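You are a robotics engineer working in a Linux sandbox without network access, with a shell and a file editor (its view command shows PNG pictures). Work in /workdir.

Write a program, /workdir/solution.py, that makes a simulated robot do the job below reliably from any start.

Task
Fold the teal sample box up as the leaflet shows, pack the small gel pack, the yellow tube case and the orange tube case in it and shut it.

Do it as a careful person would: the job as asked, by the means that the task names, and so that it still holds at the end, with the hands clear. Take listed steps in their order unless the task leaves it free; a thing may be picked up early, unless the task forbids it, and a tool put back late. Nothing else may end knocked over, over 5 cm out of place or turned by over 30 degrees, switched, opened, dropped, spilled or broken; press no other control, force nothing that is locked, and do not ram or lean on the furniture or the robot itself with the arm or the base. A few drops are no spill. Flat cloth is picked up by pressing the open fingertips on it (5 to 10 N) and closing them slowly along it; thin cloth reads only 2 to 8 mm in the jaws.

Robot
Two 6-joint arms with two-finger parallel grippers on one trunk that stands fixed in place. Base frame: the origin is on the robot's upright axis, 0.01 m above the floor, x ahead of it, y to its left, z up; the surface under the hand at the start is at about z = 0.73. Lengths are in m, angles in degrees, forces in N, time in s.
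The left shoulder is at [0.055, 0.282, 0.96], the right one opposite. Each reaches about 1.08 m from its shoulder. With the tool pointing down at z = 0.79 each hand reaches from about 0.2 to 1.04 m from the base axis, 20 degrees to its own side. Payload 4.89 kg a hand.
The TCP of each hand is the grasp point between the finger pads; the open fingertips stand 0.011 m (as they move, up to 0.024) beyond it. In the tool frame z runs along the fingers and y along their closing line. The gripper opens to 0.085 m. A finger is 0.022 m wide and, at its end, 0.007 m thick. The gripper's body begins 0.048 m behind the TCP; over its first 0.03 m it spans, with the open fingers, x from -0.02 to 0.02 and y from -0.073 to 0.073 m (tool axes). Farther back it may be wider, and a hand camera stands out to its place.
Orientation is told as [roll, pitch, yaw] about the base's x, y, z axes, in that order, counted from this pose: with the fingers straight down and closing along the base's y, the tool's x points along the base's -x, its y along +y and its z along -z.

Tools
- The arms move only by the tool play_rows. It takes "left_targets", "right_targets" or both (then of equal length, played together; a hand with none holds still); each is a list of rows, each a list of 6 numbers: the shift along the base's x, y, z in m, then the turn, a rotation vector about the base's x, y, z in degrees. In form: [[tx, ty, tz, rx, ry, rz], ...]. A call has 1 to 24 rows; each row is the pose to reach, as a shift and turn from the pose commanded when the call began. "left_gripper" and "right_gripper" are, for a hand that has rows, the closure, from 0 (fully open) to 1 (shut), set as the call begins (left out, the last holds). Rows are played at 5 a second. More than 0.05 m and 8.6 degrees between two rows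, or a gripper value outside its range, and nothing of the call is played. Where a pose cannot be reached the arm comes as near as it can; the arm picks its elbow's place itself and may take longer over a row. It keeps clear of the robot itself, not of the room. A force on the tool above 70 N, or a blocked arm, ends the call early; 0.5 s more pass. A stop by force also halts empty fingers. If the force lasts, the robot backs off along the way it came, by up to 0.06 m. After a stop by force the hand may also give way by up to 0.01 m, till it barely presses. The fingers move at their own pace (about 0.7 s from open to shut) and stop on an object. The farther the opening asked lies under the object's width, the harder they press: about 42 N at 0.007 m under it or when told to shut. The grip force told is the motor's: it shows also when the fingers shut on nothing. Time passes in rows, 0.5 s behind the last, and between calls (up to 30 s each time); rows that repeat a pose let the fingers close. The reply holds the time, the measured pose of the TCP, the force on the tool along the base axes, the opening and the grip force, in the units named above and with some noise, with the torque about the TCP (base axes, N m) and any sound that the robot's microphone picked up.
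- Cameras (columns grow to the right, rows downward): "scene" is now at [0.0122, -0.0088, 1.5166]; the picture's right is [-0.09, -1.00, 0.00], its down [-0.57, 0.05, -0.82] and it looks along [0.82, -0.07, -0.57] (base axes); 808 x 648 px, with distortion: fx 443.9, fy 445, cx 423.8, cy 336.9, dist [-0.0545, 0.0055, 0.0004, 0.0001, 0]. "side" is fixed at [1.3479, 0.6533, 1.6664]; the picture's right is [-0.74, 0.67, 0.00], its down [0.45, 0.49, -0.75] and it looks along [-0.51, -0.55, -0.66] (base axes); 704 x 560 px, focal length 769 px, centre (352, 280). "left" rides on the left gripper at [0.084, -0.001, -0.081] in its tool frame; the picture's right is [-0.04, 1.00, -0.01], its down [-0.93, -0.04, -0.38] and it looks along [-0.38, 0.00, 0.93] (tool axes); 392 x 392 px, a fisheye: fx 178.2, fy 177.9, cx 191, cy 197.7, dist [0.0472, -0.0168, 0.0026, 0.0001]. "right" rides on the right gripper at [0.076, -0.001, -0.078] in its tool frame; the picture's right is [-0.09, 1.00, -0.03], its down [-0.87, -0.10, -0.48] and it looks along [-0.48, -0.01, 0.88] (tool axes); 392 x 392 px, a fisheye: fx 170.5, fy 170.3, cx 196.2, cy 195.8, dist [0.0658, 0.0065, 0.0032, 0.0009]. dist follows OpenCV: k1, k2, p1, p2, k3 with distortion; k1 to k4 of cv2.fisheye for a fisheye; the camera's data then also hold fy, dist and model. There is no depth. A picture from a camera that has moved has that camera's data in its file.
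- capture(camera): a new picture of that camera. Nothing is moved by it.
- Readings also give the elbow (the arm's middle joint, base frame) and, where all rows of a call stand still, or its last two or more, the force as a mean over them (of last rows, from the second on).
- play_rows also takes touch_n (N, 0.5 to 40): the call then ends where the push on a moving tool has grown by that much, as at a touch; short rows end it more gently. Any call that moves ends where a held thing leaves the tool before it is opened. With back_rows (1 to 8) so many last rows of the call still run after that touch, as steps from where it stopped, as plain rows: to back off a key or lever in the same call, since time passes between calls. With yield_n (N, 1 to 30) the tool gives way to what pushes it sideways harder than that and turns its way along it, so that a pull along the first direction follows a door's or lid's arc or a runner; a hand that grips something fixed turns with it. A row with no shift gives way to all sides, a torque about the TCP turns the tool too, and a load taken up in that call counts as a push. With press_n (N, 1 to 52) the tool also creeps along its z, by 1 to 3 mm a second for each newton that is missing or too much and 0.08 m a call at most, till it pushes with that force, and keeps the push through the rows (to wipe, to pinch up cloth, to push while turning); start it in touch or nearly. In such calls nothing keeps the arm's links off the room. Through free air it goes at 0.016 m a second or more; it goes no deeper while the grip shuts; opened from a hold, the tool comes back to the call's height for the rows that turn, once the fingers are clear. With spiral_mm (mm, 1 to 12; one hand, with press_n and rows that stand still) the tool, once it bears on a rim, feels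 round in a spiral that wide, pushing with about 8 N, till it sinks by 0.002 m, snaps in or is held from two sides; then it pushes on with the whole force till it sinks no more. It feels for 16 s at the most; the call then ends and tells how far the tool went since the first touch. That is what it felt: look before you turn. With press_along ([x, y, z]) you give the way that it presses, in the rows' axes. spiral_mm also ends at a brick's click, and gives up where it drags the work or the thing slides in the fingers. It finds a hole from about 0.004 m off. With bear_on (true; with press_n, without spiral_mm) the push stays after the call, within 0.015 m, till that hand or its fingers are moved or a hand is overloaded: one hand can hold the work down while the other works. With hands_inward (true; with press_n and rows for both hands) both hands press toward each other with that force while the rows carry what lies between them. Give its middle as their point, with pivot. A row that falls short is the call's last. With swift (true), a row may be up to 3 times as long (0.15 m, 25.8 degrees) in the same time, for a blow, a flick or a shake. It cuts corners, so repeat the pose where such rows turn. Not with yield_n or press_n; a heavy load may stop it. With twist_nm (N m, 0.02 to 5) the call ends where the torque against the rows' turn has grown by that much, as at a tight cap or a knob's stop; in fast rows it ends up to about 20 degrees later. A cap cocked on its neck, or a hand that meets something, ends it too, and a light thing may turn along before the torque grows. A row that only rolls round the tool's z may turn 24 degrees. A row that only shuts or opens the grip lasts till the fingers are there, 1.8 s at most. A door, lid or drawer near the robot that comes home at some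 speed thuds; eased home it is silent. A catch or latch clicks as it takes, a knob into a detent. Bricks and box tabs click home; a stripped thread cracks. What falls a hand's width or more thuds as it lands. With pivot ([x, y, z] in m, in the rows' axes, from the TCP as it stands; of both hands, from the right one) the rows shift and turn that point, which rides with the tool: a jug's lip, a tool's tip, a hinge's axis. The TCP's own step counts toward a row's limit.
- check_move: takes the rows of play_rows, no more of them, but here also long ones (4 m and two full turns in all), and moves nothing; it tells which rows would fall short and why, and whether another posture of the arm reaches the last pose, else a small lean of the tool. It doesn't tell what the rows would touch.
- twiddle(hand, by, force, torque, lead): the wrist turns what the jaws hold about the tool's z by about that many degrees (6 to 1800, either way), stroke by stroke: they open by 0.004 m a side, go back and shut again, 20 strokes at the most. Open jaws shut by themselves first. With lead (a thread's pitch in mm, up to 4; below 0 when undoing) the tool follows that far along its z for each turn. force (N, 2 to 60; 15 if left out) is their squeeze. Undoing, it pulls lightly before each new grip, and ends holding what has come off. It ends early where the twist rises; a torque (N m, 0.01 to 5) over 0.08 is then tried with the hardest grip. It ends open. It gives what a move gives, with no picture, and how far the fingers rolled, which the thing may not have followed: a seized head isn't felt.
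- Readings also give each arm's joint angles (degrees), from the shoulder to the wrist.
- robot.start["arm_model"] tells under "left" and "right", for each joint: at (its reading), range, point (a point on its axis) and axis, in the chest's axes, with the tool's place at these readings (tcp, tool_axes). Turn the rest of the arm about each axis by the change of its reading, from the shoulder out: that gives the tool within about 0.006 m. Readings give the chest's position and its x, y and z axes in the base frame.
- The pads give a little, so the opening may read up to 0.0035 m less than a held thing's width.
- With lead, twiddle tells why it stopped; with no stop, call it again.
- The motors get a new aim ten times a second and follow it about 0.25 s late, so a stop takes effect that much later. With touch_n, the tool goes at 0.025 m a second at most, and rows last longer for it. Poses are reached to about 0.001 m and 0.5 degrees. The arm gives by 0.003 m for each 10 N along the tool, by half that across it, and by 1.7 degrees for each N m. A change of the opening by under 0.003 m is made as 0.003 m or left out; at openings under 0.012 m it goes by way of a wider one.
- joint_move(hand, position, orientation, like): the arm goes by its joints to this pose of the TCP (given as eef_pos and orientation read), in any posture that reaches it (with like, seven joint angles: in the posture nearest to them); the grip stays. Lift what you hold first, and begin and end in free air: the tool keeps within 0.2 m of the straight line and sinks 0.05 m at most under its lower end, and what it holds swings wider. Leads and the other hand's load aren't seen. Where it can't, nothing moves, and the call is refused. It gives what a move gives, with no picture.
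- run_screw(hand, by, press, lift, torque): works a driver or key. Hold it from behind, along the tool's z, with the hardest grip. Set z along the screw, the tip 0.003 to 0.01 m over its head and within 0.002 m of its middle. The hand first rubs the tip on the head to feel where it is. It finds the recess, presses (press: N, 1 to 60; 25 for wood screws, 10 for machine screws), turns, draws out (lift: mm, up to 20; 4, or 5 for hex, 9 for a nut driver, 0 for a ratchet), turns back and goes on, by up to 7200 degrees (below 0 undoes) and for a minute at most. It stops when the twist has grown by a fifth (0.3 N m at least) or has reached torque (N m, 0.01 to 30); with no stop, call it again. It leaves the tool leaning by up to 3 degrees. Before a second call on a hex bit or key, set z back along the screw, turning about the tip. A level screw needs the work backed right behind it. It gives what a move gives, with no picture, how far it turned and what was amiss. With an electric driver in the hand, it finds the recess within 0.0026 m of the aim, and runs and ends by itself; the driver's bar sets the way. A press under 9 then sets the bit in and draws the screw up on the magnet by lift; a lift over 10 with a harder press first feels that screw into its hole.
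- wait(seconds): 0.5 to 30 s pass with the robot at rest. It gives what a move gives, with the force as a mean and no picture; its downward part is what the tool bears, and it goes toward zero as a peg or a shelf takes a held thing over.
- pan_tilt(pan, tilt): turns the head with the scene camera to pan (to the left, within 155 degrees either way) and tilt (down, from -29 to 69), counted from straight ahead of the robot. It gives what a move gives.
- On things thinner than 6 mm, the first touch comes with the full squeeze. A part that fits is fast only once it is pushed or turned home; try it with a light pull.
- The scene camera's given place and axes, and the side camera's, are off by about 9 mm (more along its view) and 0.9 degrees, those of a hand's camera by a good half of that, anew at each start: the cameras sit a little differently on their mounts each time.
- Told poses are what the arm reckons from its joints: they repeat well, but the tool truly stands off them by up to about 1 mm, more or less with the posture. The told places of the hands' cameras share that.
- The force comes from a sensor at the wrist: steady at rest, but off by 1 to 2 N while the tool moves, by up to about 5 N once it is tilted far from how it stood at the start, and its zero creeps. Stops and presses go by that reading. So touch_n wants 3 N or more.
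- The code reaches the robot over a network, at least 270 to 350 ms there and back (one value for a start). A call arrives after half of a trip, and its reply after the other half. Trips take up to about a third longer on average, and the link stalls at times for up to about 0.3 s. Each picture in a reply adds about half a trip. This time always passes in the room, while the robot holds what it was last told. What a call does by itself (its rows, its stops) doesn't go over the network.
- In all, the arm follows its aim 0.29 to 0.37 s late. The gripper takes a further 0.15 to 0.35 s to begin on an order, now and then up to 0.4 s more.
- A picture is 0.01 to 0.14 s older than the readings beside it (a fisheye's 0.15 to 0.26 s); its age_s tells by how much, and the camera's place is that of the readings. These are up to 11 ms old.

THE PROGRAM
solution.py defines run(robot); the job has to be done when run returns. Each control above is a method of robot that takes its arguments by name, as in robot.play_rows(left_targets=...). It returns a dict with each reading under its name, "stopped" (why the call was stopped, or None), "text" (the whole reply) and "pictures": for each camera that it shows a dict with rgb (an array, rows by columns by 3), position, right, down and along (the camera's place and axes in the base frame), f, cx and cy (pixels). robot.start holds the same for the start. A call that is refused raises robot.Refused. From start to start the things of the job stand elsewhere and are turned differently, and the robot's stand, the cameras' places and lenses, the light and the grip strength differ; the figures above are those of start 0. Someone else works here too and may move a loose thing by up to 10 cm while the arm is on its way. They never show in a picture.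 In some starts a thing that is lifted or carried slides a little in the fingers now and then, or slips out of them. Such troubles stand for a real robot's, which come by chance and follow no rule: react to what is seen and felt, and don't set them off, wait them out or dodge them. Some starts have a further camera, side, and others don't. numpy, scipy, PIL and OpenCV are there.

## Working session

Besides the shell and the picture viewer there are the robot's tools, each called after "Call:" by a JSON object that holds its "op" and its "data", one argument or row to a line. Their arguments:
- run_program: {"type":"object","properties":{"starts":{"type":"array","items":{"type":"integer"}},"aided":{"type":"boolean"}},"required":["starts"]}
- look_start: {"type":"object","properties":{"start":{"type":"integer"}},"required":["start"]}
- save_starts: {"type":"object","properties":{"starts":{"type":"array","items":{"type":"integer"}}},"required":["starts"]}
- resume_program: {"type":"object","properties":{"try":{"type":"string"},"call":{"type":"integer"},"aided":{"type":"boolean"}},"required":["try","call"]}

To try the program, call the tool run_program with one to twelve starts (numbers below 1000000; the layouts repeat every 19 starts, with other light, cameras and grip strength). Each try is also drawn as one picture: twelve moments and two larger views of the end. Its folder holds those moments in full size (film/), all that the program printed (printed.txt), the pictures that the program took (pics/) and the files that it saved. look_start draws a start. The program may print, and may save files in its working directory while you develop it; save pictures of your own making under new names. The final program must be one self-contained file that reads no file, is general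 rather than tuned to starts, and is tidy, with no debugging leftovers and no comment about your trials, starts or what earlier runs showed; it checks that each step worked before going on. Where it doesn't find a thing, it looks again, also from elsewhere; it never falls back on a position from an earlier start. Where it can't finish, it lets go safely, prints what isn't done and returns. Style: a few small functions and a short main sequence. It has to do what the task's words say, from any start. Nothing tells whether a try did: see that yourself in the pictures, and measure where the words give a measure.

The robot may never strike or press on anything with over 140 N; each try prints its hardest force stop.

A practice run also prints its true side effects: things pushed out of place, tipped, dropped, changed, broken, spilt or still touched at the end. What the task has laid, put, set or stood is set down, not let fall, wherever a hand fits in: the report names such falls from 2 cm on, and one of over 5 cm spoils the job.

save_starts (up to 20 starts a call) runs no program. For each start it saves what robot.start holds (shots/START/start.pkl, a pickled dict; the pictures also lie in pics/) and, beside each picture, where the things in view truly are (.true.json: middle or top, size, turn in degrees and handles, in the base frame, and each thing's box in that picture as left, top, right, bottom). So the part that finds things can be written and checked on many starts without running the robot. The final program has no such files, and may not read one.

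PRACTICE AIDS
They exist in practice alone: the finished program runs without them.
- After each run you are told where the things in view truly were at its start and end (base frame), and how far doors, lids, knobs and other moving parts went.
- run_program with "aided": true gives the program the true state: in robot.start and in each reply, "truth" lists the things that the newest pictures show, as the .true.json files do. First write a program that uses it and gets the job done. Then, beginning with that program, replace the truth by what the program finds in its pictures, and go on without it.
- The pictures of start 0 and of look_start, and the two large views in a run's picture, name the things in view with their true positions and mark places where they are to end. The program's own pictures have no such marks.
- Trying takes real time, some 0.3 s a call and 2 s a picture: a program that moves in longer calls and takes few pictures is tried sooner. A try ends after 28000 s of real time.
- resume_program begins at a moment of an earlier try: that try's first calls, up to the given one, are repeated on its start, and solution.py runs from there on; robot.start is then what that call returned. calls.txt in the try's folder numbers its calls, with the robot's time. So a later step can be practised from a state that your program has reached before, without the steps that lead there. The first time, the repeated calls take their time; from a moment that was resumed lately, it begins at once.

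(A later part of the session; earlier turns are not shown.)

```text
truly, parts that move: teal sample box left front ear turns from 90 (shut) to 0 (open) degrees: -0 at the start, -47.6 to 127.8 on the way, 89.6 at the end; teal sample box left side turns from 90 (shut) to 0 (open) degrees: 0 at the start, 0 to 151.4 on the way, 90.5 at the end; teal sample box wall top turns from 90 (shut) to 0 (open) degrees: -0 at the start, -0 to 98.5 on the way, 85.5 at the end; teal sample box inner wall turns from 90 (shut) to 0 (open) degrees: 0 at the start, -0.8 to 109.3 on the way, 93.6 at the end; teal sample box front wall turns from 90 (shut) to 0 (open) degrees: -0 at the start, -0 to 90.6 on the way, 89.4 at the end; teal sample box left back ear turns from 90 (shut) to 0 (open) degrees: 0 at the start, -47.5 to 165.7 on the way, 89.4 at the end; teal sample box right front ear turns from 90 (shut) to 0 (open) degrees: -0 at the start, -42 to 128.1 on the way, 89.6 at the end; teal sample box back wall turns from 90 (shut) to 0 (open) degrees: -0 at the start, -0.2 to 90.6 on the way, 87.2 at the end

start 63: the program ran to its end; ended at 659 s after 322 calls; force stops 0; side effects: none; picture: runs/057_start63/film.png
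truly, at the start (base frame, m): teal sample box middle [0.667, -0.001, 0.738], turned -108.0 degrees; small gel pack middle [0.591, 0.182, 0.745]; teal sample box inside top [0.669, -0.001, 0.739], turned -108.0 degrees; yellow tube case middle [0.734, -0.244, 0.746], turned 29.0 degrees; orange tube case middle [0.604, -0.233, 0.746], turned -72.0 degrees; teal sample box left front ear middle [0.619, 0.134, 0.738], turned to -0.0 degrees (shut 90.0, open 0.0); teal sample box inner wall middle [0.538, 0.04, 0.738], turned to 0.0 degrees (shut 90.0, open 0.0); teal sample box wall top middle [0.562, 0.032, 0.738], turned to -0.0 degrees (shut 90.0, open 0.0); teal sample box front wall middle [0.587, 0.025, 0.738], turned to -0.0 degrees (shut 90.0, open 0.0); teal sample box left side middle [0.702, 0.108, 0.738], turned to 0.0 degrees (shut 90.0, open 0.0); teal sample box right front ear middle [0.55, -0.083, 0.738], turned to -0.0 degrees (shut 90.0, open 0.0); teal sample box right side middle [0.633, -0.11, 0.738], turned to 0.0 degrees (shut 90.0, open 0.0); teal sample box left back ear middle [0.781, 0.082, 0.738], turned to 0.0 degrees (shut 90.0, open 0.0); teal sample box back wall middle [0.747, -0.027, 0.738], turned to -0.0 degrees (shut 90.0, open 0.0); teal sample box right back ear middle [0.712, -0.135, 0.738], turned to 0.0 degrees (shut 90.0, open 0.0); teal sample box left lid wing middle [0.857, 0.047, 0.738], turned to 0.0 degrees (shut 90.0, open 0.0)
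truly, at the end (base frame, m): teal sample box middle [0.605, 0.021, 0.738], turned -108.0 degrees; small gel pack middle [0.627, 0.071, 0.748]; teal sample box inside top [0.607, 0.021, 0.739], turned -108.0 degrees; yellow tube case middle [0.592, -0.033, 0.749], turned 72.0 degrees; orange tube case middle [0.609, 0.018, 0.749], turned -107.0 degrees; teal lab t-shirt middle [0.788, 0.459, 0.782], its own corners (two of the hem, then the upper outer ends) [[0.818, 0.561, 0.738], [0.804, 0.528, 0.738], [0.737, 0.551, 0.767], [0.751, 0.551, 0.74]], the middle of its top edge [0.773, 0.398, 0.815], 12% lying open; teal sample box left front ear middle [0.568, 0.099, 0.76], turned to 89.6 degrees (shut 90.0, open 0.0); teal sample box left side middle [0.633, 0.108, 0.761], turned to 90.4 degrees (shut 90.0, open 0.0); teal sample box left lid wing middle [0.635, 0.101, 0.767], turned to 96.9 degrees (shut 90.0, open 0.0); teal sample box right side middle [0.577, -0.066, 0.761], turned to 89.9 degrees (shut 90.0, open 0.0); teal sample box right lid wing middle [0.583, -0.061, 0.767], turned to 96.9 degrees (shut 90.0, open 0.0); teal sample box wall top middle [0.549, 0.039, 0.783], turned to 88.2 degrees (shut 90.0, open 0.0); teal sample box front wall middle [0.546, 0.04, 0.761], turned to 89.3 degrees (shut 90.0, open 0.0); teal sample box lid flap middle [0.557, 0.036, 0.766], turned to 87.2 degrees (shut 90.0, open 0.0); teal sample box inner wall middle [0.553, 0.038, 0.761], turned to 90.9 degrees (shut 90.0, open 0.0); teal sample box right back ear middle [0.641, -0.06, 0.76], turned to 89.4 degrees (shut 90.0, open 0.0)
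truly, parts that move: teal sample box left front ear turns from 90 (shut) to 0 (open) degrees: -0 at the start, -32 to 127 on the way, 89.6 at the end; teal sample box inner wall turns from 90 (shut) to 0 (open) degrees: 0 at the start, -0.9 to 109.1 on the way, 90.9 at the end; teal sample box wall top turns from 90 (shut) to 0 (open) degrees: -0 at the start, -0 to 98.4 on the way, 88.2 at the end; teal sample box front wall turns from 90 (shut) to 0 (open) degrees: -0 at the start, -0 to 90.6 on the way, 89.3 at the end; teal sample box left side turns from 90 (shut) to 0 (open) degrees: 0 at the start, 0 to 147.6 on the way, 90.4 at the end; teal sample box right front ear turns from 90 (shut) to 0 (open) degrees: -0 at the start, -44.1 to 126.7 on the way, 89.6 at the end; teal sample box right side turns from 90 (shut) to 0 (open) degrees: 0 at the start, 0 to 150.5 on the way, 89.9 at the end; teal sample box left back ear turns from 90 (shut) to 0 (open) degrees: 0 at the start, -32 to 166.9 on the way, 89.4 at the end

start 64: the program ran to its end; ended at 673 s after 322 calls; force stops 0; side effects: none; picture: runs/057_start64/film.png
truly, at the start (base frame, m): teal sample box middle [0.758, -0.122, 0.736], turned -102.0 degrees; small gel pack middle [0.683, 0.133, 0.743]; teal sample box inside top [0.76, -0.122, 0.737], turned -102.0 degrees; yellow tube case middle [0.776, -0.345, 0.744], turned 175.0 degrees; orange tube case middle [0.558, -0.349, 0.744], turned -172.0 degrees; teal sample box left front ear middle [0.697, 0.007, 0.736], turned to -0.0 degrees (shut 90.0, open 0.0); teal sample box inner wall middle [0.626, -0.094, 0.736], turned to 0.0 degrees (shut 90.0, open 0.0); teal sample box right front ear middle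 [0.65, -0.216, 0.736], turned to -0.0 degrees (shut 90.0, open 0.0); teal sample box left side middle [0.782, -0.01, 0.736], turned to 0.0 degrees (shut 90.0, open 0.0); teal sample box wall top middle [0.651, -0.099, 0.736], turned to -0.0 degrees (shut 90.0, open 0.0); teal sample box front wall middle [0.676, -0.105, 0.736], turned to -0.0 degrees (shut 90.0, open 0.0); teal sample box right side middle [0.735, -0.234, 0.736], turned to 0.0 degrees (shut 90.0, open 0.0); teal sample box left back ear middle [0.864, -0.028, 0.736], turned to 0.0 degrees (shut 90.0, open 0.0); teal sample box right back ear middle [0.817, -0.251, 0.736], turned to 0.0 degrees (shut 90.0, open 0.0)
truly, at the end (base frame, m): teal sample box middle [0.692, -0.105, 0.736], turned -103.0 degrees; small gel pack middle [0.711, -0.051, 0.747]; teal sample box inside top [0.694, -0.105, 0.737], turned -103.0 degrees; yellow tube case middle [0.685, -0.162, 0.747], turned 76.0 degrees; orange tube case middle [0.698, -0.109, 0.747], turned 76.0 degrees; teal sample box right side middle [0.672, -0.194, 0.759], turned to 90.0 degrees (shut 90.0, open 0.0); teal sample box right lid wing middle [0.677, -0.188, 0.766], turned to 96.9 degrees (shut 90.0, open 0.0); teal sample box right front ear middle [0.621, -0.153, 0.758], turned to 89.6 degrees (shut 90.0, open 0.0); teal sample box wall top middle [0.635, -0.091, 0.781], turned to 83.1 degrees (shut 90.0, open 0.0); teal sample box right back ear middle [0.734, -0.182, 0.758], turned to 89.4 degrees (shut 90.0, open 0.0); teal sample box lid flap middle [0.643, -0.093, 0.765], turned to 87.6 degrees (shut 90.0, open 0.0); teal sample box front wall middle [0.632, -0.091, 0.759], turned to 89.4 degrees (shut 90.0, open 0.0); teal sample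 box inner wall middle [0.639, -0.092, 0.76], turned to 95.9 degrees (shut 90.0, open 0.0); teal sample box lid middle [0.699, -0.106, 0.782], turned to 91.8 degrees (shut 90.0, open 0.0)
truly, parts that move: teal sample box left front ear turns from 90 (shut) to 0 (open) degrees: -0 at the start, -28.4 to 128 on the way, 89.6 at the end; teal sample box inner wall turns from 90 (shut) to 0 (open) degrees: 0 at the start, -1.2 to 109.3 on the way, 95.9 at the end; teal sample box right front ear turns from 90 (shut) to 0 (open) degrees: -0 at the start, -33.1 to 126.1 on the way, 89.6 at the end; teal sample box left side turns from 90 (shut) to 0 (open) degrees: 0 at the start, 0 to 146.7 on the way, 90.1 at the end; teal sample box wall top turns from 90 (shut) to 0 (open) degrees: -0 at the start, -0 to 98.6 on the way, 83.1 at the end; teal sample box front wall turns from 90 (shut) to 0 (open) degrees: -0 at the start, -0 to 90.6 on the way, 89.4 at the end; teal sample box right side turns from 90 (shut) to 0 (open) degrees: 0 at the start, 0 to 147.8 on the way, 90 at the end; teal sample box left back ear turns from 90 (shut) to 0 (open) degrees: 0 at the start, -28.3 to 167.9 on the way, 89.4 at the end

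start 65: the program ran to its end; ended at 595 s after 303 calls; force stops 0; side effects: none; picture: runs/057_start65/film.png
truly, at the start (base frame, m): teal sample box middle [0.621, 0.009, 0.747], turned -74.0 degrees; small gel pack middle [0.606, 0.213, 0.756]; teal sample box inside top [0.623, 0.01, 0.749], turned -74.0 degrees; yellow tube case middle [0.596, -0.227, 0.757], turned 145.0 degrees; orange tube case middle [0.748, -0.214, 0.757], turned -24.0 degrees; teal sample box left back ear middle [0.67, 0.142, 0.747], turned to 0.0 degrees (shut 90.0, open 0.0); teal sample box left side middle [0.589, 0.119, 0.747], turned to 0.0 degrees (shut 90.0, open 0.0); teal sample box left lid wing middle [0.752, 0.155, 0.747], turned to 0.0 degrees (shut 90.0, open 0.0); teal sample box back wall middle [0.702, 0.033, 0.747], turned to -0.0 degrees (shut 90.0, open 0.0); teal sample box right front ear middle [0.569, -0.124, 0.747], turned to -0.0 degrees (shut 90.0, open 0.0); teal sample box left front ear middle [0.506, 0.095, 0.747], turned to -0.0 degrees (shut 90.0, open 0.0); teal sample box lid middle [0.778, 0.055, 0.747], turned to -0.0 degrees (shut 90.0, open 0.0); teal sample box right side middle [0.653, -0.1, 0.747], turned to 0.0 degrees (shut 90.0, open 0.0); teal sample box front wall middle [0.54, -0.014, 0.747], turned to -0.0 degrees (shut 90.0, open 0.0); teal sample box lid flap middle [0.849, 0.076, 0.747], turned to 0.0 degrees (shut 90.0, open 0.0); teal sample box right back ear middle [0.733, -0.077, 0.747], turned to 0.0 degrees (shut 90.0, open 0.0)
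truly, at the end (base frame, m): teal sample box middle [0.555, -0.012, 0.747], turned -73.0 degrees; small gel pack middle [0.543, 0.04, 0.759]; teal sample box inside top [0.557, -0.011, 0.749], turned -73.0 degrees; yellow tube case middle [0.577, -0.066, 0.76], turned 107.0 degrees; orange tube case middle [0.56, -0.014, 0.76], turned -73.0 degrees; teal sample box right front ear middle [0.519, -0.09, 0.77], turned to 89.6 degrees (shut 90.0, open 0.0); teal sample box right side middle [0.583, -0.099, 0.77], turned to 90.1 degrees (shut 90.0, open 0.0); teal sample box right lid wing middle [0.585, -0.092, 0.776], turned to 96.9 degrees (shut 90.0, open 0.0); teal sample box left side middle [0.528, 0.075, 0.77], turned to 89.8 degrees (shut 90.0, open 0.0); teal lab t-shirt middle [0.814, 0.458, 0.792], its own corners (two of the hem, then the upper outer ends) [[0.851, 0.557, 0.748], [0.835, 0.526, 0.747], [0.769, 0.553, 0.777], [0.783, 0.552, 0.75]], the middle of its top edge [0.795, 0.399, 0.825], 12% lying open; teal sample box left lid wing middle [0.534, 0.07, 0.776], turned to 96.7 degrees (shut 90.0, open 0.0); teal sample box left back ear middle [0.591, 0.069, 0.77], turned to 89.4 degrees (shut 90.0, open 0.0); teal sample box wall top middle [0.5, -0.03, 0.793], turned to 86.6 degrees (shut 90.0, open 0.0); teal sample box left front ear middle [0.481, 0.031, 0.77], turned to 89.6 degrees (shut 90.0, open 0.0); teal sample box front wall middle [0.496, -0.031, 0.77], turned to 89.3 degrees (shut 90.0, open 0.0); teal sample box lid flap middle [0.507, -0.027, 0.775], turned to 86.9 degrees (shut 90.0, open 0.0)
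truly, parts that move: teal sample box left back ear turns from 90 (shut) to 0 (open) degrees: 0 at the start, -47.7 to 165.3 on the way, 89.4 at the end; teal sample box left side turns from 90 (shut) to 0 (open) degrees: 0 at the start, 0 to 151.4 on the way, 89.8 at the end; teal sample box left lid wing turns from 90 (shut) to 0 (open) degrees: 0 at the start, 0 to 172 on the way, 96.7 at the end; teal sample box back wall turns from 90 (shut) to 0 (open) degrees: -0 at the start, -0.2 to 90.6 on the way, 87.2 at the end; teal sample box right front ear turns from 90 (shut) to 0 (open) degrees: -0 at the start, -29.9 to 126.3 on the way, 89.6 at the end; teal sample box left front ear turns from 90 (shut) to 0 (open) degrees: -0 at the start, -47.7 to 126.1 on the way, 89.6 at the end; teal sample box lid turns from 90 (shut) to 0 (open) degrees: -0 at the start, -0.4 to 92.6 on the way, 92.6 at the end; teal sample box right side turns from 90 (shut) to 0 (open) degrees: 0 at the start, 0 to 147.1 on the way, 90.1 at the end

start 66: the program ran to its end; ended at 614 s after 305 calls; force stops 0; side effects: none; picture: runs/057_start66/film.png
truly, at the start (base frame, m): teal sample box middle [0.724, -0.017, 0.751], turned -98.0 degrees; small gel pack middle [0.699, 0.194, 0.759]; teal sample box inside top [0.726, -0.017, 0.753], turned -98.0 degrees; yellow tube case middle [0.786, -0.283, 0.759], turned 149.0 degrees; orange tube case middle [0.671, -0.264, 0.759], turned -149.0 degrees; teal sample box left front ear middle [0.655, 0.108, 0.751], turned to -0.0 degrees (shut 90.0, open 0.0); teal sample box left side middle [0.741, 0.096, 0.751], turned to 0.0 degrees (shut 90.0, open 0.0); teal sample box wall top middle [0.615,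 -0.001, 0.751], turned to -0.0 degrees (shut 90.0, open 0.0); teal sample box front wall middle [0.641, -0.005, 0.751], turned to -0.0 degrees (shut 90.0, open 0.0); teal sample box left back ear middle [0.823, 0.084, 0.751], turned to 0.0 degrees (shut 90.0, open 0.0); teal sample box inner wall middle [0.59, 0.002, 0.751], turned to 0.0 degrees (shut 90.0, open 0.0); teal sample box right front ear middle [0.622, -0.117, 0.751], turned to -0.0 degrees (shut 90.0, open 0.0); teal sample box right side middle [0.708, -0.13, 0.751], turned to 0.0 degrees (shut 90.0, open 0.0); teal sample box right back ear middle [0.79, -0.142, 0.751], turned to 0.0 degrees (shut 90.0, open 0.0); teal sample box back wall middle [0.807, -0.029, 0.751], turned to -0.0 degrees (shut 90.0, open 0.0); teal sample box left lid wing middle [0.903, 0.061, 0.751], turned to 0.0 degrees (shut 90.0, open 0.0)
truly, at the end (base frame, m): teal sample box middle [0.66, -0.004, 0.751], turned -99.0 degrees; small gel pack middle [0.674, 0.049, 0.762]; teal sample box inside top [0.662, -0.004, 0.753], turned -99.0 degrees; yellow tube case middle [0.656, -0.062, 0.762], turned 81.0 degrees; orange tube case middle [0.666, -0.009, 0.762], turned 82.0 degrees; teal sample box right side middle [0.646, -0.094, 0.774], turned to 89.8 degrees (shut 90.0, open 0.0); teal sample box right lid wing middle [0.651, -0.089, 0.78], turned to 96.3 degrees (shut 90.0, open 0.0); teal sample box left front ear middle [0.612, 0.067, 0.774], turned to 89.6 degrees (shut 90.0, open 0.0); teal sample box right front ear middle [0.593, -0.057, 0.774], turned to 89.6 degrees (shut 90.0, open 0.0); teal sample box left side middle [0.674, 0.086, 0.774], turned to 90.3 degrees (shut 90.0, open 0.0); teal sample box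 left lid wing middle [0.677, 0.08, 0.78], turned to 96.7 degrees (shut 90.0, open 0.0); teal sample box right back ear middle [0.708, -0.078, 0.774], turned to 89.4 degrees (shut 90.0, open 0.0)
truly, parts that move: teal sample box left front ear turns from 90 (shut) to 0 (open) degrees: -0 at the start, -28.8 to 128.8 on the way, 89.6 at the end; teal sample box left side turns from 90 (shut) to 0 (open) degrees: 0 at the start, 0 to 146.8 on the way, 90.3 at the end; teal sample box wall top turns from 90 (shut) to 0 (open) degrees: -0 at the start, -0 to 98.5 on the way, 84.4 at the end; teal sample box front wall turns from 90 (shut) to 0 (open) degrees: -0 at the start, -0 to 90.6 on the way, 89.4 at the end; teal sample box left back ear turns from 90 (shut) to 0 (open) degrees: 0 at the start, -28.7 to 167.4 on the way, 89.4 at the end; teal sample box inner wall turns from 90 (shut) to 0 (open) degrees: 0 at the start, -1.5 to 108.9 on the way, 94.7 at the end; teal sample box right front ear turns from 90 (shut) to 0 (open) degrees: -0 at the start, -38.3 to 127.4 on the way, 89.6 at the end; teal sample box right side turns from 90 (shut) to 0 (open) degrees: 0 at the start, 0 to 149 on the way, 89.8 at the end

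start 67: the program ran to its end; ended at 661 s after 331 calls; force stops 0; side effects: none; picture: runs/057_start67/film.png
truly, at the start (base frame, m): teal sample box middle [0.701, 0.041, 0.746], turned -85.0 degrees; small gel pack middle [0.664, 0.206, 0.754]; teal sample box inside top [0.703, 0.042, 0.747], turned -85.0 degrees; yellow tube case middle [0.536, -0.187, 0.755], turned 157.0 degrees; orange tube case middle [0.767, -0.227, 0.755], turned -80.0 degrees; teal sample box left side middle [0.691, 0.155, 0.746], turned to 0.0 degrees (shut 90.0, open 0.0); teal sample box left front ear middle [0.605, 0.148, 0.746], turned to -0.0 degrees (shut 90.0, open 0.0); teal sample box left back ear middle [0.775, 0.162, 0.746], turned to 0.0 degrees (shut 90.0, open 0.0); teal sample box left lid wing middle [0.858, 0.158, 0.746], turned to 0.0 degrees (shut 90.0, open 0.0); teal sample box front wall middle [0.617, 0.034, 0.746], turned to -0.0 degrees (shut 90.0, open 0.0); teal sample box back wall middle [0.785, 0.048, 0.746], turned to -0.0 degrees (shut 90.0, open 0.0); teal sample box wall top middle [0.591, 0.032, 0.746], turned to -0.0 degrees (shut 90.0, open 0.0); teal sample box inner wall middle [0.566, 0.03, 0.746], turned to 0.0 degrees (shut 90.0, open 0.0); teal sample box right front ear middle [0.624, -0.08, 0.746], turned to -0.0 degrees (shut 90.0, open 0.0); teal sample box lid middle [0.864, 0.055, 0.746], turned to -0.0 degrees (shut 90.0, open 0.0); teal sample box right side middle [0.711, -0.072, 0.746], turned to 0.0 degrees (shut 90.0, open 0.0)
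truly, at the end (base frame, m): teal sample box middle [0.636, 0.032, 0.746], turned -85.0 degrees; small gel pack middle [0.636, 0.088, 0.757]; teal sample box inside top [0.638, 0.032, 0.747], turned -85.0 degrees; yellow tube case middle [0.646, -0.025, 0.758], turned 94.0 degrees; orange tube case middle [0.639, 0.029, 0.758], turned -86.0 degrees; teal sample box left side middle [0.628, 0.123, 0.769], turned to 89.9 degrees (shut 90.0, open 0.0); teal sample box left lid wing middle [0.633, 0.117, 0.774], turned to 96.3 degrees (shut 90.0, open 0.0); teal sample box left front ear middle [0.573, 0.09, 0.768], turned to 89.6 degrees (shut 90.0, open 0.0); teal sample box left back ear middle [0.689, 0.103, 0.768], turned to 89.4 degrees (shut 90.0, open 0.0); teal sample box wall top middle [0.578, 0.027, 0.791], turned to 86.8 degrees (shut 90.0, open 0.0); teal sample box right side middle [0.644, -0.059, 0.769], turned to 90.4 degrees (shut 90.0, open 0.0); teal sample box right front ear middle [0.583, -0.035, 0.768], turned to 89.6 degrees (shut 90.0, open 0.0); teal sample box right lid wing middle [0.648, -0.052, 0.774], turned to 96.4 degrees (shut 90.0, open 0.0); teal sample box lid flap middle [0.586, 0.028, 0.773], turned to 86.6 degrees (shut 90.0, open 0.0); teal sample box front wall middle [0.575, 0.027, 0.769], turned to 89.3 degrees (shut 90.0, open 0.0); teal sample box inner wall middle [0.582, 0.027, 0.769], turned to 92.3 degrees (shut 90.0, open 0.0)
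truly, parts that move: teal sample box left side turns from 90 (shut) to 0 (open) degrees: 0 at the start, 0 to 148.7 on the way, 89.9 at the end; teal sample box left front ear turns from 90 (shut) to 0 (open) degrees: -0 at the start, -37.1 to 128.9 on the way, 89.6 at the end; teal sample box left back ear turns from 90 (shut) to 0 (open) degrees: 0 at the start, -37 to 167.4 on the way, 89.4 at the end; teal sample box left lid wing turns from 90 (shut) to 0 (open) degrees: 0 at the start, 0 to 172 on the way, 96.3 at the end; teal sample box front wall turns from 90 (shut) to 0 (open) degrees: -0 at the start, -0 to 90.6 on the way, 89.3 at the end; teal sample box back wall turns from 90 (shut) to 0 (open) degrees: -0 at the start, -0 to 90.6 on the way, 87.2 at the end; teal sample box wall top turns from 90 (shut) to 0 (open) degrees: -0 at the start, -0 to 98.7 on the way, 86.8 at the end; teal sample box inner wall turns from 90 (shut) to 0 (open) degrees: 0 at the start, -1.5 to 108.9 on the way, 92.3 at the end

start 68: the program ran to its end; ended at 676 s after 326 calls; force stops 0; side effects: none; picture: runs/057_start68/film.png
truly, at the start (base frame, m): teal sample box middle [0.657, 0.036, 0.736], turned -111.0 degrees; small gel pack middle [0.616, 0.276, 0.744]; teal sample box inside top [0.659, 0.035, 0.737], turned -111.0 degrees; yellow tube case middle [0.667, -0.175, 0.744], turned -117.0 degrees; orange tube case middle [0.824, -0.179, 0.744], turned -91.0 degrees; teal lab t-shirt middle [0.814, 0.513, 0.78], its own corners (two of the hem, then the upper outer ends) [[0.844, 0.615, 0.736], [0.83, 0.582, 0.736], [0.763, 0.605, 0.765], [0.777, 0.605, 0.738]], the middle of its top edge [0.799, 0.453, 0.813], 12% lying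 open; teal sample box right side middle [0.617, -0.071, 0.736], turned to 0.0 degrees (shut 90.0, open 0.0); teal sample box right front ear middle [0.536, -0.04, 0.736], turned to -0.0 degrees (shut 90.0, open 0.0); teal sample box right back ear middle [0.695, -0.1, 0.736], turned to 0.0 degrees (shut 90.0, open 0.0); teal sample box left front ear middle [0.617, 0.173, 0.736], turned to -0.0 degrees (shut 90.0, open 0.0); teal sample box left side middle [0.698, 0.143, 0.736], turned to 0.0 degrees (shut 90.0, open 0.0); teal sample box front wall middle [0.579, 0.066, 0.736], turned to -0.0 degrees (shut 90.0, open 0.0); teal sample box right lid wing middle [0.776, -0.119, 0.736], turned to 0.0 degrees (shut 90.0, open 0.0); teal sample box wall top middle [0.554, 0.075, 0.736], turned to -0.0 degrees (shut 90.0, open 0.0); teal sample box left back ear middle [0.776, 0.113, 0.736], turned to 0.0 degrees (shut 90.0, open 0.0); teal sample box inner wall middle [0.531, 0.084, 0.736], turned to 0.0 degrees (shut 90.0, open 0.0)
truly, at the end (base frame, m): teal sample box middle [0.596, 0.06, 0.736], turned -111.0 degrees; small gel pack middle [0.621, 0.107, 0.747]; teal sample box inside top [0.598, 0.059, 0.737], turned -111.0 degrees; yellow tube case middle [0.581, 0.005, 0.747], turned -112.0 degrees; orange tube case middle [0.6, 0.055, 0.747], turned -112.0 degrees; teal sample box left front ear middle [0.565, 0.14, 0.758], turned to 89.6 degrees (shut 90.0, open 0.0); teal sample box left side middle [0.63, 0.145, 0.758], turned to 90.0 degrees (shut 90.0, open 0.0); teal sample box left lid wing middle [0.632, 0.137, 0.765], turned to 97.2 degrees (shut 90.0, open 0.0); teal sample box wall top middle [0.542, 0.081, 0.781], turned to 87.3 degrees (shut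 90.0, open 0.0); teal sample box front wall middle [0.539, 0.082, 0.758], turned to 89.3 degrees (shut 90.0, open 0.0); teal sample box lid flap middle [0.55, 0.078, 0.764], turned to 87.2 degrees (shut 90.0, open 0.0); teal sample box inner wall middle [0.546, 0.08, 0.759], turned to 91.8 degrees (shut 90.0, open 0.0); teal lab t-shirt middle [0.814, 0.513, 0.78], its own corners (two of the hem, then the upper outer ends) [[0.844, 0.615, 0.736], [0.83, 0.582, 0.736], [0.763, 0.605, 0.765], [0.777, 0.605, 0.738]], the middle of its top edge [0.799, 0.453, 0.813], 12% lying open; teal sample box lid middle [0.603, 0.057, 0.781], turned to 92.3 degrees (shut 90.0, open 0.0); teal sample box left back ear middle [0.675, 0.1, 0.758], turned to 89.4 degrees (shut 90.0, open 0.0); teal sample box right front ear middle [0.519, 0.022, 0.758], turned to 89.6 degrees (shut 90.0, open 0.0)
truly, parts that move: teal sample box right side turns from 90 (shut) to 0 (open) degrees: 0 at the start, 0 to 149.8 on the way, 89.6 at the end; teal sample box right front ear turns from 90 (shut) to 0 (open) degrees: -0 at the start, -41.6 to 127.7 on the way, 89.6 at the end; teal sample box right back ear turns from 90 (shut) to 0 (open) degrees: 0 at the start, -41.6 to 165.2 on the way, 89.4 at the end; teal sample box left front ear turns from 90 (shut) to 0 (open) degrees: -0 at the start, -27.9 to 128.6 on the way, 89.6 at the end; teal sample box left side turns from 90 (shut) to 0 (open) degrees: 0 at the start, 0 to 146.6 on the way, 90 at the end; teal sample box front wall turns from 90 (shut) to 0 (open) degrees: -0 at the start, -0 to 90.6 on the way, 89.3 at the end; teal sample box right lid wing turns from 90 (shut) to 0 (open) degrees: 0 at the start, 0 to 172 on the way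, 96.9 at the end; teal sample box wall top turns from 90 (shut) to 0 (open) degrees: -0 at the start, -0 to 98.4 on the way, 87.3 at the end
```

```bash
cd /workdir && python3 dev/margins.py '057_*'; for d in runs/057_*; do echo $d; cat $d/printed.txt; done; cat dev/margins.py
```

```text
057_start57 {}
057_start58 {}
057_start59 {}
057_start60 {}
057_start61 {}
057_start62 {}
057_start63 {}
057_start64 {'lift_edge': 10}
057_start65 {}
057_start66 {}
057_start67 {'lift_edge': 8}
057_start68 {'fold_ear': 6}
lift_edge [0.6 0.7 0.8 0.8 0.8 0.9] median 14.1 max 21.1
crease [3.6 3.9 3.9 3.9 4.1 4.1] median 7.1 max 12.5
fold_ear [0.3 0.4 3.  3.5 3.7 3.8] median 6.0 max 13.8
fold_back_wall [4.5 4.9 5.5 6.1 6.5 6.6] median 6.6 max 8.2
press_lid [-0.2 -0.2  0.   0.2  0.3  0.3] median 0.3 max 1.2
up -142 max [0.03 0.26 0.33 0.25 0.42 0.68 0.8 ]
up -118 max [0.06 0.23 0.3  0.35 0.43 0.46 0.56]
runs/057_start57
runs/057_start58
runs/057_start59
runs/057_start60
runs/057_start61
runs/057_start62
runs/057_start63
runs/057_start64
runs/057_start65
runs/057_start66
runs/057_start67
runs/057_start68
"""margins.py PATTERN..: the signals of the checks and all retries in logged runs."""
import glob,re,sys,numpy as np
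S={}; U={}
for f in sorted(g for p in sys.argv[1:] for g in glob.glob('/workdir/runs/%s/log.txt'%p)):
    L=open(f).read().splitlines(); n={}
    for i,l in enumerate(L):
        w=l.split()
        if w[0]=='felt':
            F=np.array(re.findall(r'-?[\d.]+',l),float); k=L[i-1].split()[1].split('/')[0]; n[k]=n.get(k,0)+1
            S.setdefault(k,[]).append(F[2] if k in('fold_ear','press_lid') else np.linalg.norm(F))
        if w[0]=='up': U.setdefault(w[1],[]).append(np.array(re.findall(r'\d\.\d+',l),float))
        if len(w)>1 and w[1] in('pack_one/grip','lock_front/bear'): n[w[1]]=n.get(w[1],0)+1
    usual={'fold_ear':4,'lift_edge':7,'crease':5,'fold_back_wall':1,'press_lid':1,'pack_one/grip':3,'lock_front/bear':1}
    notes=[l.split()[1]+':'+('slip' if 'held thing left' in l else 'thud') for l in L if ('held thing left' in l and 'lock_front' not in l) or 'thud' in l]+['fitfail' for l in L if 'fit False' in l]
    print(f[14:-8],{k:v for k,v in n.items() if usual.get(k)!=v},*notes)
for k,v in S.items(): print(k,np.sort(v)[:6].round(1),'median %.1f max %.1f'%(np.median(v),max(v)))
for k,v in U.items(): print('up',k,'max',np.max(v,0))
```

```bash
cd /workdir && cp -r src tmp/src057 && cat src/b_vision.py src/c_look.py src/e_pack.py src/f_shut.py src/g_main.py
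```

```text
# ---------------------------------------------------------------- seeing

# Colours are told by g, the logarithm of green over red, by b, that of blue over green, and by the green's strength.
THINGS = {
    "small gel pack": lambda g, b, light: (0.05 + 0.2 * g < b) & (b < 3 * g) & (g + b > 0.26),
    "yellow tube case": lambda g, b, light: (np.maximum(b / 2, -0.3) < g) & (g < -b / 5) & (b < -0.1 - 16 / light),
    "orange tube case": lambda g, b, light: (g < np.clip(b / 1.8, -0.36, -0.15)) & (b < 0) & (light > 60),
}
TOP = 19  # about how high these things are
BLUR = 0.8  # how far a colour seems to reach beyond its thing
MOUNT_ERROR = {"scene": (9, 0.9), "left": (5, 0.5), "right": (5, 0.5)}
Thing = namedtuple("Thing", "frame length width")


def teal(g, b, light):
    return (abs(b) < 0.36 * g) * np.clip((g - 0.1) / 0.3, 0, 1)


def edge_points(*lines):
    """Points and outward normals along lines (u, v, u, v, z) that have the card on their right."""
    points, normals = [], []
    for u0, v0, u1, v1, z in lines:
        length = np.hypot(u1 - u0, v1 - v0)
        n = int(length / 7) + 2
        points += list(np.linspace((u0, v0, z), (u1, v1, z), n))
        normals += [vec(v0 - v1, u1 - u0, 0) / length] * n
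    return np.array(points), np.array(normals)


def flat_outline(*lines):
    """The outline of card that lies flat, from the lines of its left half; it is the same for any eye."""
    edges = edge_points(*[(*line, 3) for line in lines], *[(u1, -v1, u0, -v0, 3) for u0, v0, u1, v1 in lines])
    return lambda eye: edges


def tray_outline(eye):
    """The outline of the tray's three walls: the foot of those that face the eye, the top of the others."""
    left, right = [(91.3, 1.5) if s * eye[1] > 93 else (88.5, 46.5) for s in HANDS]
    return edge_points((-61.5, -84, -61.5, 84, 1.5 if eye[0] < -63 else 47),
                       (-50, left[0], 50, *left), (50, -right[0], -50, -right[0], right[1]))


LID_LINES = (160, 123, 195, 123), (202.3, 114, 209.5, 95), (226, 79, 250, 72), (256, 64, 256, 4)
FRONT_LINES = (-156.4, 4, -156.4, 28), (-156.4, 73, -156.4, 80), (-150, 87, -124, 88)
SIDE_LINES = (-116.3, 100, -116.3, 120), (-94, 135, -62, 135), (-54, 136.5, 54, 136.5), (64, 134.5, 88, 134.5)
ENDS = flat_outline(*LID_LINES, *FRONT_LINES)
BLANK = flat_outline(*LID_LINES, *FRONT_LINES, *SIDE_LINES)


class View:
    """A picture without its colour cast, and the camera that took it."""

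    def __init__(self, A, camera):
        self.camera, self.mounts = camera, A.mounts
        self.data = A.robot.capture(camera=camera)["pictures"][camera]
        rgb = np.asarray(self.data["rgb"], float) + 20
        tint, self.light = np.diff(np.log(rgb)), rgb[..., 1]
        grey = (norm(tint, axis=2) < 0.3) & (self.light > 90)
        self.tint = np.moveaxis(tint - np.median(tint[grey], axis=0), -1, 0)

    def eye(self):
        """The camera's place and axes, with the error of its mount taken out."""
        axes = np.column_stack([self.data[k] for k in ("right", "down", "along")])
        error = self.mounts[self.camera]
        return 1000 * vec(*self.data["position"]) + axes @ error[:3], axes @ turn(error[3:], 1)

    def sees(self, colour, points):
        """How surely, from 0 to 1, the picture shows this colour at points of the base frame."""
        c, (eye, axes) = self.data, self.eye()
        x, y, z = np.moveaxis((points - eye) @ axes, -1, 0)
        r = np.hypot(x, y) + 1e-9
        t, k = (np.arctan2(r, z), c["dist"]) if c["model"] == "fisheye" else (r / z, c["dist"][:2])
        scale = t * np.polyval([*k[::-1], 1], t * t) / r
        pixels = c["fy"] * y * scale + c["cy"], c["f"] * x * scale + c["cx"]
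        return map_coordinates(colour(*self.tint, self.light).astype(float), pixels, order=1)


def search_box(view, box, outline, reach, spin):
    """The place near box at which the outline has most teal inside it and least outside."""
    points, normals = (part[::2] for part in outline(box.local(view.eye()[0])))
    shifts = np.arange(-reach, reach + 1, 12)
    places = [box.moved(*step) for step in product(shifts, shifts, np.arange(-spin, spin + 1, 6))]
    card = view.sees(teal, np.array([place.world([points - 10 * normals, points + 10 * normals]) for place in places]))
    return places[np.argmax((card[:, 0] * (1 - card[:, 1])).sum(1))]


def edge_rays(view, box, outline, width):
    """Where the teal ends within width of the outline: the outline's points and normals, and rays to those ends."""
    eye, axes = view.eye()
    points, normals = outline(box.local(eye))
    card = view.sees(teal, box.world(points + np.linspace(-width, width, 33)[:, None, None] * normals))
    beyond = width * (2 * (card > 0.5).mean(0) - 1) - BLUR
    rays = box.world(points + normals * beyond[:, None]) - eye
    clear = (card[:3].min(0) > 0.6) & (card[-3:].max(0) < 0.2) & (-rays[:, 2] > 0.5 * norm(rays, axis=1))
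    return points[clear], normals[clear], rays[clear] @ axes


def fit_box(A, views, outline, widths, cameras=()):
    """Fits the box's place, and the mounts of these cameras, to the outline. True if enough of it fits."""
    def misses(x):
        A.box, out = first.moved(*x[:3]), []
        A.mounts.update({c: e * np.repeat(MOUNT_ERROR[c], 3) for c, e in zip(cameras, x[3:].reshape(-1, 6))})
        for view, (points, normals, rays) in zip(views, found):
            eye, axes = view.eye()
            eye, rays = A.box.local(eye), rays @ axes.T @ A.box.axes
            out += [((eye + rays * (points - eye)[:, 2:] / rays[:, 2:] - points) * normals).sum(1)]
        return np.concatenate(out + [x[:3] / 100, x[3:]])

    first, x = A.box, np.zeros(3 + 6 * len(cameras))
    for width in widths:
        found = [edge_rays(view, A.box, outline, width) for view in views]
        x = least_squares(misses, x, loss="cauchy", f_scale=width / 5).x
        miss = misses(x)[:-len(x)]
    fitting = np.concatenate([normals for _, normals, _ in found])[abs(miss) < 2]
    return len(fitting) > 0.7 * len(miss) and (fitting[:, :2] ** 2).sum(0).min() > (54 if cameras else 12)


def spot(view, name, near, reach):
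    """The things of this one's colour, size and shape that lie within reach of a place, likeliest first."""
    steps = np.arange(-reach, reach, 1.5)
    grid = near + np.stack(np.broadcast_arrays(steps[:, None], steps, TOP), -1)
    mask = np.uint8(binary_opening(binary_fill_holes(view.sees(THINGS[name], grid) > 0.5), np.ones((5, 5))))
    count, labels = cv2.connectedComponents(cv2.dilate(mask, cv2.getStructuringElement(cv2.MORPH_ELLIPSE, (31, 31))))
    eye, found = view.eye()[0], []
    for label in range(1, count):
        top = cv2.convexHull(np.float32(grid[(labels == label) & (mask > 0), :2]))
        foot = np.float32(eye[:2] + (top - eye[:2]) * (eye[2] - near[2] - 2) / (eye[2] - near[2] - TOP))
        area, shape = cv2.intersectConvexConvex(top, foot)
        if area > 900:
            middle, sides, yaw = cv2.minAreaRect(shape)
            if 50 < max(sides) < 105 and 18 < min(sides) < 60 and area > 0.72 * np.prod(sides):
                found += [Thing(Frame((*middle, near[2]), yaw + 90 * (sides[1] > sides[0])), max(sides), min(sides))]
    return sorted(found, key=lambda t: abs(t.length - 76) + abs(t.width - 38) + norm(t.frame.origin - near) / 15)


def park(A, x=480, y=400):
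    """Takes both hands high and to the sides, out of the head camera's view of the table."""
    base = Frame((0, 0, 0), 0)
    A.move({s: [A.pose((x, y * s, 960), stance(s), frame=base)] for s in HANDS}, opening=0, rest=2)


def survey(A):
    """Finds the flat box, feels for the table's height and works out how the three cameras sit."""
    for tilt in (47, 52, 42):
        A.robot.pan_tilt(pan=0, tilt=tilt)
        park(A)
        A.mounts.update({camera: np.zeros(6) for camera in A.mounts})
        A.box = search_box(View(A, "scene"), Frame((700, 0, A.box.origin[2]), 0), BLANK, 264, 54)
        A.move({1: [A.pose((0, 0, 50), stance(1))]}, rest=1)
        if not A.move({1: [A.pose((0, 0, -21), stance(1))]}, step=3, touch_n=4):
            continue
        A.box.origin[2] = A.measured(1)[0][2] - FINGER_END[2] - 3
        A.rise(1)
        park(A)
        views = [View(A, "scene")]
        A.box = search_box(views[0], A.box, BLANK, 120, 30)
        for yaw in (-90, 45):
            A.move({s: [A.pose((50, 145 * s, 150), tool(yaw * s))] for s in HANDS}, rest=3)
            views += [View(A, camera) for camera in HANDS.values()]
        if fit_box(A, views, BLANK, (60, 40, 25, 15, 9, 6, 5), list(A.mounts)):
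            A.home = A.box
            return
    raise Trouble("the flat box is not found")


def look(A, outline):
    """Brings the box's place up to date."""
    for _ in range(2):
        last, views = A.box, [View(A, camera) for camera in A.mounts]
        if fit_box(A, views, outline, (16, 9, 5)):
            return
        A.box = search_box(views[0], last, outline, 132, 36)
        if fit_box(A, views, outline, (20, 12, 7, 5)):
            return
        A.box = last
    raise Trouble("the box is lost from sight")


# ---------------------------------------------------------------- packing

def over(A, frame, height):
    """The pose that grips a thing lying at a frame, raised by a height."""
    return A.pose((0, 0, 5 + height), tool(), frame=frame)


def sightings(A, name, camera):
    """What a camera takes for this thing between the table's front edge and the leaflet."""
    seen = spot(View(A, camera), name, A.box.origin, 480)
    return [thing for thing in seen if abs(thing.frame.origin[0] - A.home.origin[0]) < 255]


def look_closely(A, s, name, thing):
    """The thing as a hand's camera shows it; as expected, if glare hides all but a part of it there; else None."""
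    view = View(A, HANDS[s])
    patch = thing.frame.world(list(product(range(-42, 43, 3), range(-21, 22, 3), [TOP])))
    expected = thing if view.sees(THINGS[name], patch).mean() > 0.06 else None
    return next(iter(spot(view, name, thing.frame.origin, 180)), expected)


def follow(A, s, name, thing):
    """Takes a hand over a thing, again if it turns out to lie elsewhere. None if it is not there."""
    for _ in range(4):
        middle = A.box.yaw - 40 * s
        thing = thing._replace(frame=Frame(thing.frame.origin, middle + (thing.frame.yaw - middle + 90) % 180 - 90))
        p, R = over(A, thing.frame, 90)
        if norm(p - A.aim[s][0]) < 10 and A.read(s, "width") > 0.08:
            return thing
        A.move({s: [(p, R)]}, opening=85, rest=3)
        thing = look_closely(A, s, name, thing)
        if not thing:
            break
    return None


def find(A, name):
    """Looks for a thing, from other places too if need be, and takes the nearer hand over it."""
    for place in ((480, 400), (640, 330), (450, 180)):
        park(A, *place)
        for camera in A.mounts:
            for guess in sightings(A, name, camera)[:1]:
                s = 1 if A.box.local(guess.frame.origin)[1] > 0 else -1
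                thing = follow(A, s, name, guess)
                if thing:
                    return s, thing
                park(A, *place)
    raise Trouble(f"the {name} is not found")


def holding(A, s):
    return A.read(s, "grasp_force") > 1 and A.read(s, "width") > 0.012


def grasp(A, s, thing):
    """Goes down round a thing and shuts the fingers just far enough to hold it. True if they do."""
    A.move({s: [over(A, thing.frame, 50)]}, opening=thing.width + 10, rest=2)
    if not A.move({s: [over(A, thing.frame, 0)]}, touch_n=5):
        for opening in np.arange(thing.width - 5, 12, -3.5):
            A.grip(s, opening)
            if A.read(s, "grasp_force") > 3.5:
                return True
    return False


def set_down(A, s, place):
    """Lowers what a hand holds till it lies at a place. False if the hand has lost it."""
    if holding(A, s) and not A.move({s: [over(A, place, 8)]}, touch_n=5):
        A.move({s: [over(A, place, -0.5)]}, step=2, touch_n=4)
    return holding(A, s)


def release(A, s, width):
    A.grip(s, width)
    A.rise(s, 95)


def corners(thing):
    return thing.frame.world([(a * thing.length / 2, b * thing.width / 2, 0) for a, b in product((1, -1), repeat=2)])


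def make_room(A):
    """Moves things aside that lie where the fingers have to come down beside the flat box."""
    places = A.box.world([(u, s * v, 0) for s in HANDS for u, v in ((-96, 135), (0, 156), (60, 140), (92, 140))])

    def in_the_way(thing, shift=0 * Y, margin=16):
        gaps = abs(thing.frame.local(places - shift))[:, :2] - (thing.length / 2, thing.width / 2)
        return (gaps < margin).all(1).any()

    park(A)
    for name in THINGS:
        for _ in range(3):
            if not any(map(in_the_way, sightings(A, name, "scene")[:1])):
                break
            s, thing = find(A, name)
            shift = next(d for d in np.outer(range(0, 200, 5), s * A.box.axes[:, 1]) if not in_the_way(thing, d, 26))
            if grasp(A, s, thing):
                place = Frame(thing.frame.origin + shift, thing.frame.yaw)
                A.move({s: [over(A, thing.frame, 8), over(A, place, 8)]}, step=10)
                set_down(A, s, place)
            release(A, s, thing.width + 10)
            park(A)


def carry_in(A, s, thing, place):
    """Brings a gripped thing round the raised lid and sets it down in the tray. False if it slips out on the way."""
    u, v, _ = A.box.local(thing.frame.origin)
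    v = 185 * s if abs(v) > 95 else v
    way = thing.frame, A.box.moved(u, v, thing.frame.yaw - A.box.yaw), A.box.moved(5, v, 0)
    if A.move({s: [over(A, frame, 62) for frame in way] + [over(A, place(), 59)]}, step=25, rest=2):
        return False
    look(A, tray_outline)
    return not A.move({s: [over(A, place(), 59)]}, step=25) and set_down(A, s, place())


def pack_one(A, name, lane):
    """Lays a thing lengthwise in the tray, at the v that lane gives for its width, and tells that width."""
    for _ in range(6):
        s, thing = find(A, name)
        place = lambda: Frame(A.box.world((5, lane(thing.width), 3)), A.box.yaw)
        done = grasp(A, s, thing) and carry_in(A, s, thing, place)
        release(A, s, thing.width + 4)
        A.grip(s, 85)
        look(A, tray_outline)
        laid = done and look_closely(A, s, name, thing._replace(frame=place()))
        if laid and (abs(place().local(corners(laid))[:, :2]) < (52, thing.width / 2 + 6)).all():
            return thing.width
    raise Trouble(f"the {name} does not come to lie in the box")


def pack(A):
    """One thing goes to each side, clear of the wings' way, and the last one between them."""
    first, second, third = THINGS
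    left = pack_one(A, first, lambda width: 76 - width / 2)
    right = pack_one(A, second, lambda width: width / 2 - 76)
    pack_one(A, third, lambda width: (right - left) / 2)


# ---------------------------------------------------------------- shutting

def lid_point(lid, r, flap=0, down=0):
    """A point on the outer face, r along the lid and then down the flap, with the back wall upright."""
    along = lambda angle: vec(-cs(angle)[1], 0, cs(angle)[0])
    return vec(61.5, 0, 46.5) + r * along(lid) + down * along(lid + flap) + 1.5 * along(lid + flap - 90)


def on_lid(A, s, lid, r=45):
    away = np.interp(lid, (0, 30, 68, 90), (0, 22, 22, 0))
    return A.pose(lid_point(lid, r) + 22 * s * Y, tool(0, 25 * s, away), -X - Z)


def in_front(A, s, u, z):
    return A.pose((u, 8 * s, z), tool(0, 20 * s, -35), -X - Z)


def swing_lid(A, s):
    """Hand s brings the lid over till its wings are between the sides, while the other holds the tray down."""
    behind = lambda u, z: A.pose((u, 22 * s, z), tool(0, 25 * s, -5), -X - Z)
    A.move({s: [A.pose((120, 170 * s, 190), tool(0, 25 * s))], -s: [in_front(A, -s, -58, 110)]}, opening=0, rest=2)
    look(A, tray_outline)
    A.bear(-s, in_front(A, -s, -58.5, 48), 22)
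    A.move({s: [behind(222, 165), (*behind(222, 45), 25)]})
    A.move({s: [behind(61.5 + 160 * c, 160 * n - 30) for c, n in map(cs, (28, 36, 45, 55, 65, 75, 85, 90))]})
    A.move({s: [on_lid(A, s, lid, max(85 - lid, 45)) for lid in (10, 20, 30, 40, 48)]}, step=8, rest=2)
    check(norm(A.force(s)) < 15, "a wing has not gone inside")
    A.rise(-s, 65)
    A.move({-s: [in_front(A, -s, -110, 70)]})


def tuck_flap(A, s):
    """The other hand bends the flap in while hand s lowers the lid. True if it passes inside the front wall."""
    def on_flap(lid, flap, down):
        return A.pose(lid_point(lid, 113.5, flap, down) - 8 * s * Y, tool(0, -20 * s, -20), X - Z)

    A.move({-s: [in_front(A, -s, -110, 110)]})
    A.move({s: [on_lid(A, s, lid) for lid in (56, 65)]}, step=8)
    A.move({-s: [on_flap(62, 15, 26)] + [(*on_flap(62, flap, 26), 6) for flap in (35, 50)]})
    for press, *flap in ((66, 62, 65, 26), (68, 62, 80, 25), (69, 62, 95, 24), (70, 62, 108, 24), (70, 62, 120, 24),
                         (75, 67, 120, 24), (79, 71, 120, 24), (83, 74, 118, 23)):
        A.move({s: [on_lid(A, s, press)], -s: [on_flap(*flap)]})
    A.move({-s: [in_front(A, -s, -110, 70)]})
    A.move({s: [on_lid(A, s, lid) for lid in (86, 90, 94)]}, step=3, rest=5)
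    return norm(A.force(s)) < 8


def press_lid(A, s):
    """Presses the lid's front down level and lets go. True if it has not come up again after a while."""
    way = [on_lid(A, s, 82), on_lid(A, s, 84, 95)]
    A.move({s: way + [(*on_lid(A, s, 91, 95), 3)]}, step=15, rest=5)
    A.move({s: way[::-1]}, step=15)
    A.rise(s, 100)
    A.wait(4)
    return A.felt(s, [(*on_lid(A, s, 85), 6)])[2] < 2.3


def shut_box(A):
    s = far_hand(A)
    park(A)
    swing_lid(A, s)
    for _ in range(3):
        if tuck_flap(A, s) and press_lid(A, s):
            return
        A.move({s: [on_lid(A, s, lid) for lid in (85, 75, 65, 56, 48)]}, step=8)
    raise Trouble("the lid does not stay shut")


# ---------------------------------------------------------------- the job

def let_go(A):
    """Sets down what a hand still holds and opens the fingers."""
    for s in HANDS:
        if holding(A, s):
            A.move({s: [(A.aim[s][0] - 80 * Z, A.aim[s][1])]}, step=3, touch_n=4)
        if A.read(s, "width") > 0.001:
            A.grip(s, 1000 * A.read(s, "width") + 12)


def lift_hands(A):
    A.move({s: [(A.measured(s)[0] + 120 * Z, A.aim[s][1])] for s in HANDS}, step=20)


def attempt(A, step):
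    """Runs a step and tells whether it worked."""
    try:
        step(A)
    except (Trouble, A.robot.Refused) as trouble:
        print(f"Stopped in {step.__name__}: {trouble}.")
        return False
    return True


def run(robot):
    A = Arms(robot)
    to_do = [(survey, "finding the box"), (make_room, "making room"), (fold_box, "folding the box"),
             (pack, "packing it"), (shut_box, "shutting it")]
    while to_do and attempt(A, to_do[0][0]):
        to_do.pop(0)
    for step in (let_go, lift_hands, park):
        attempt(A, step)
    if to_do:
        print(f"Not done: {', '.join(name for _, name in to_do)}.")
```

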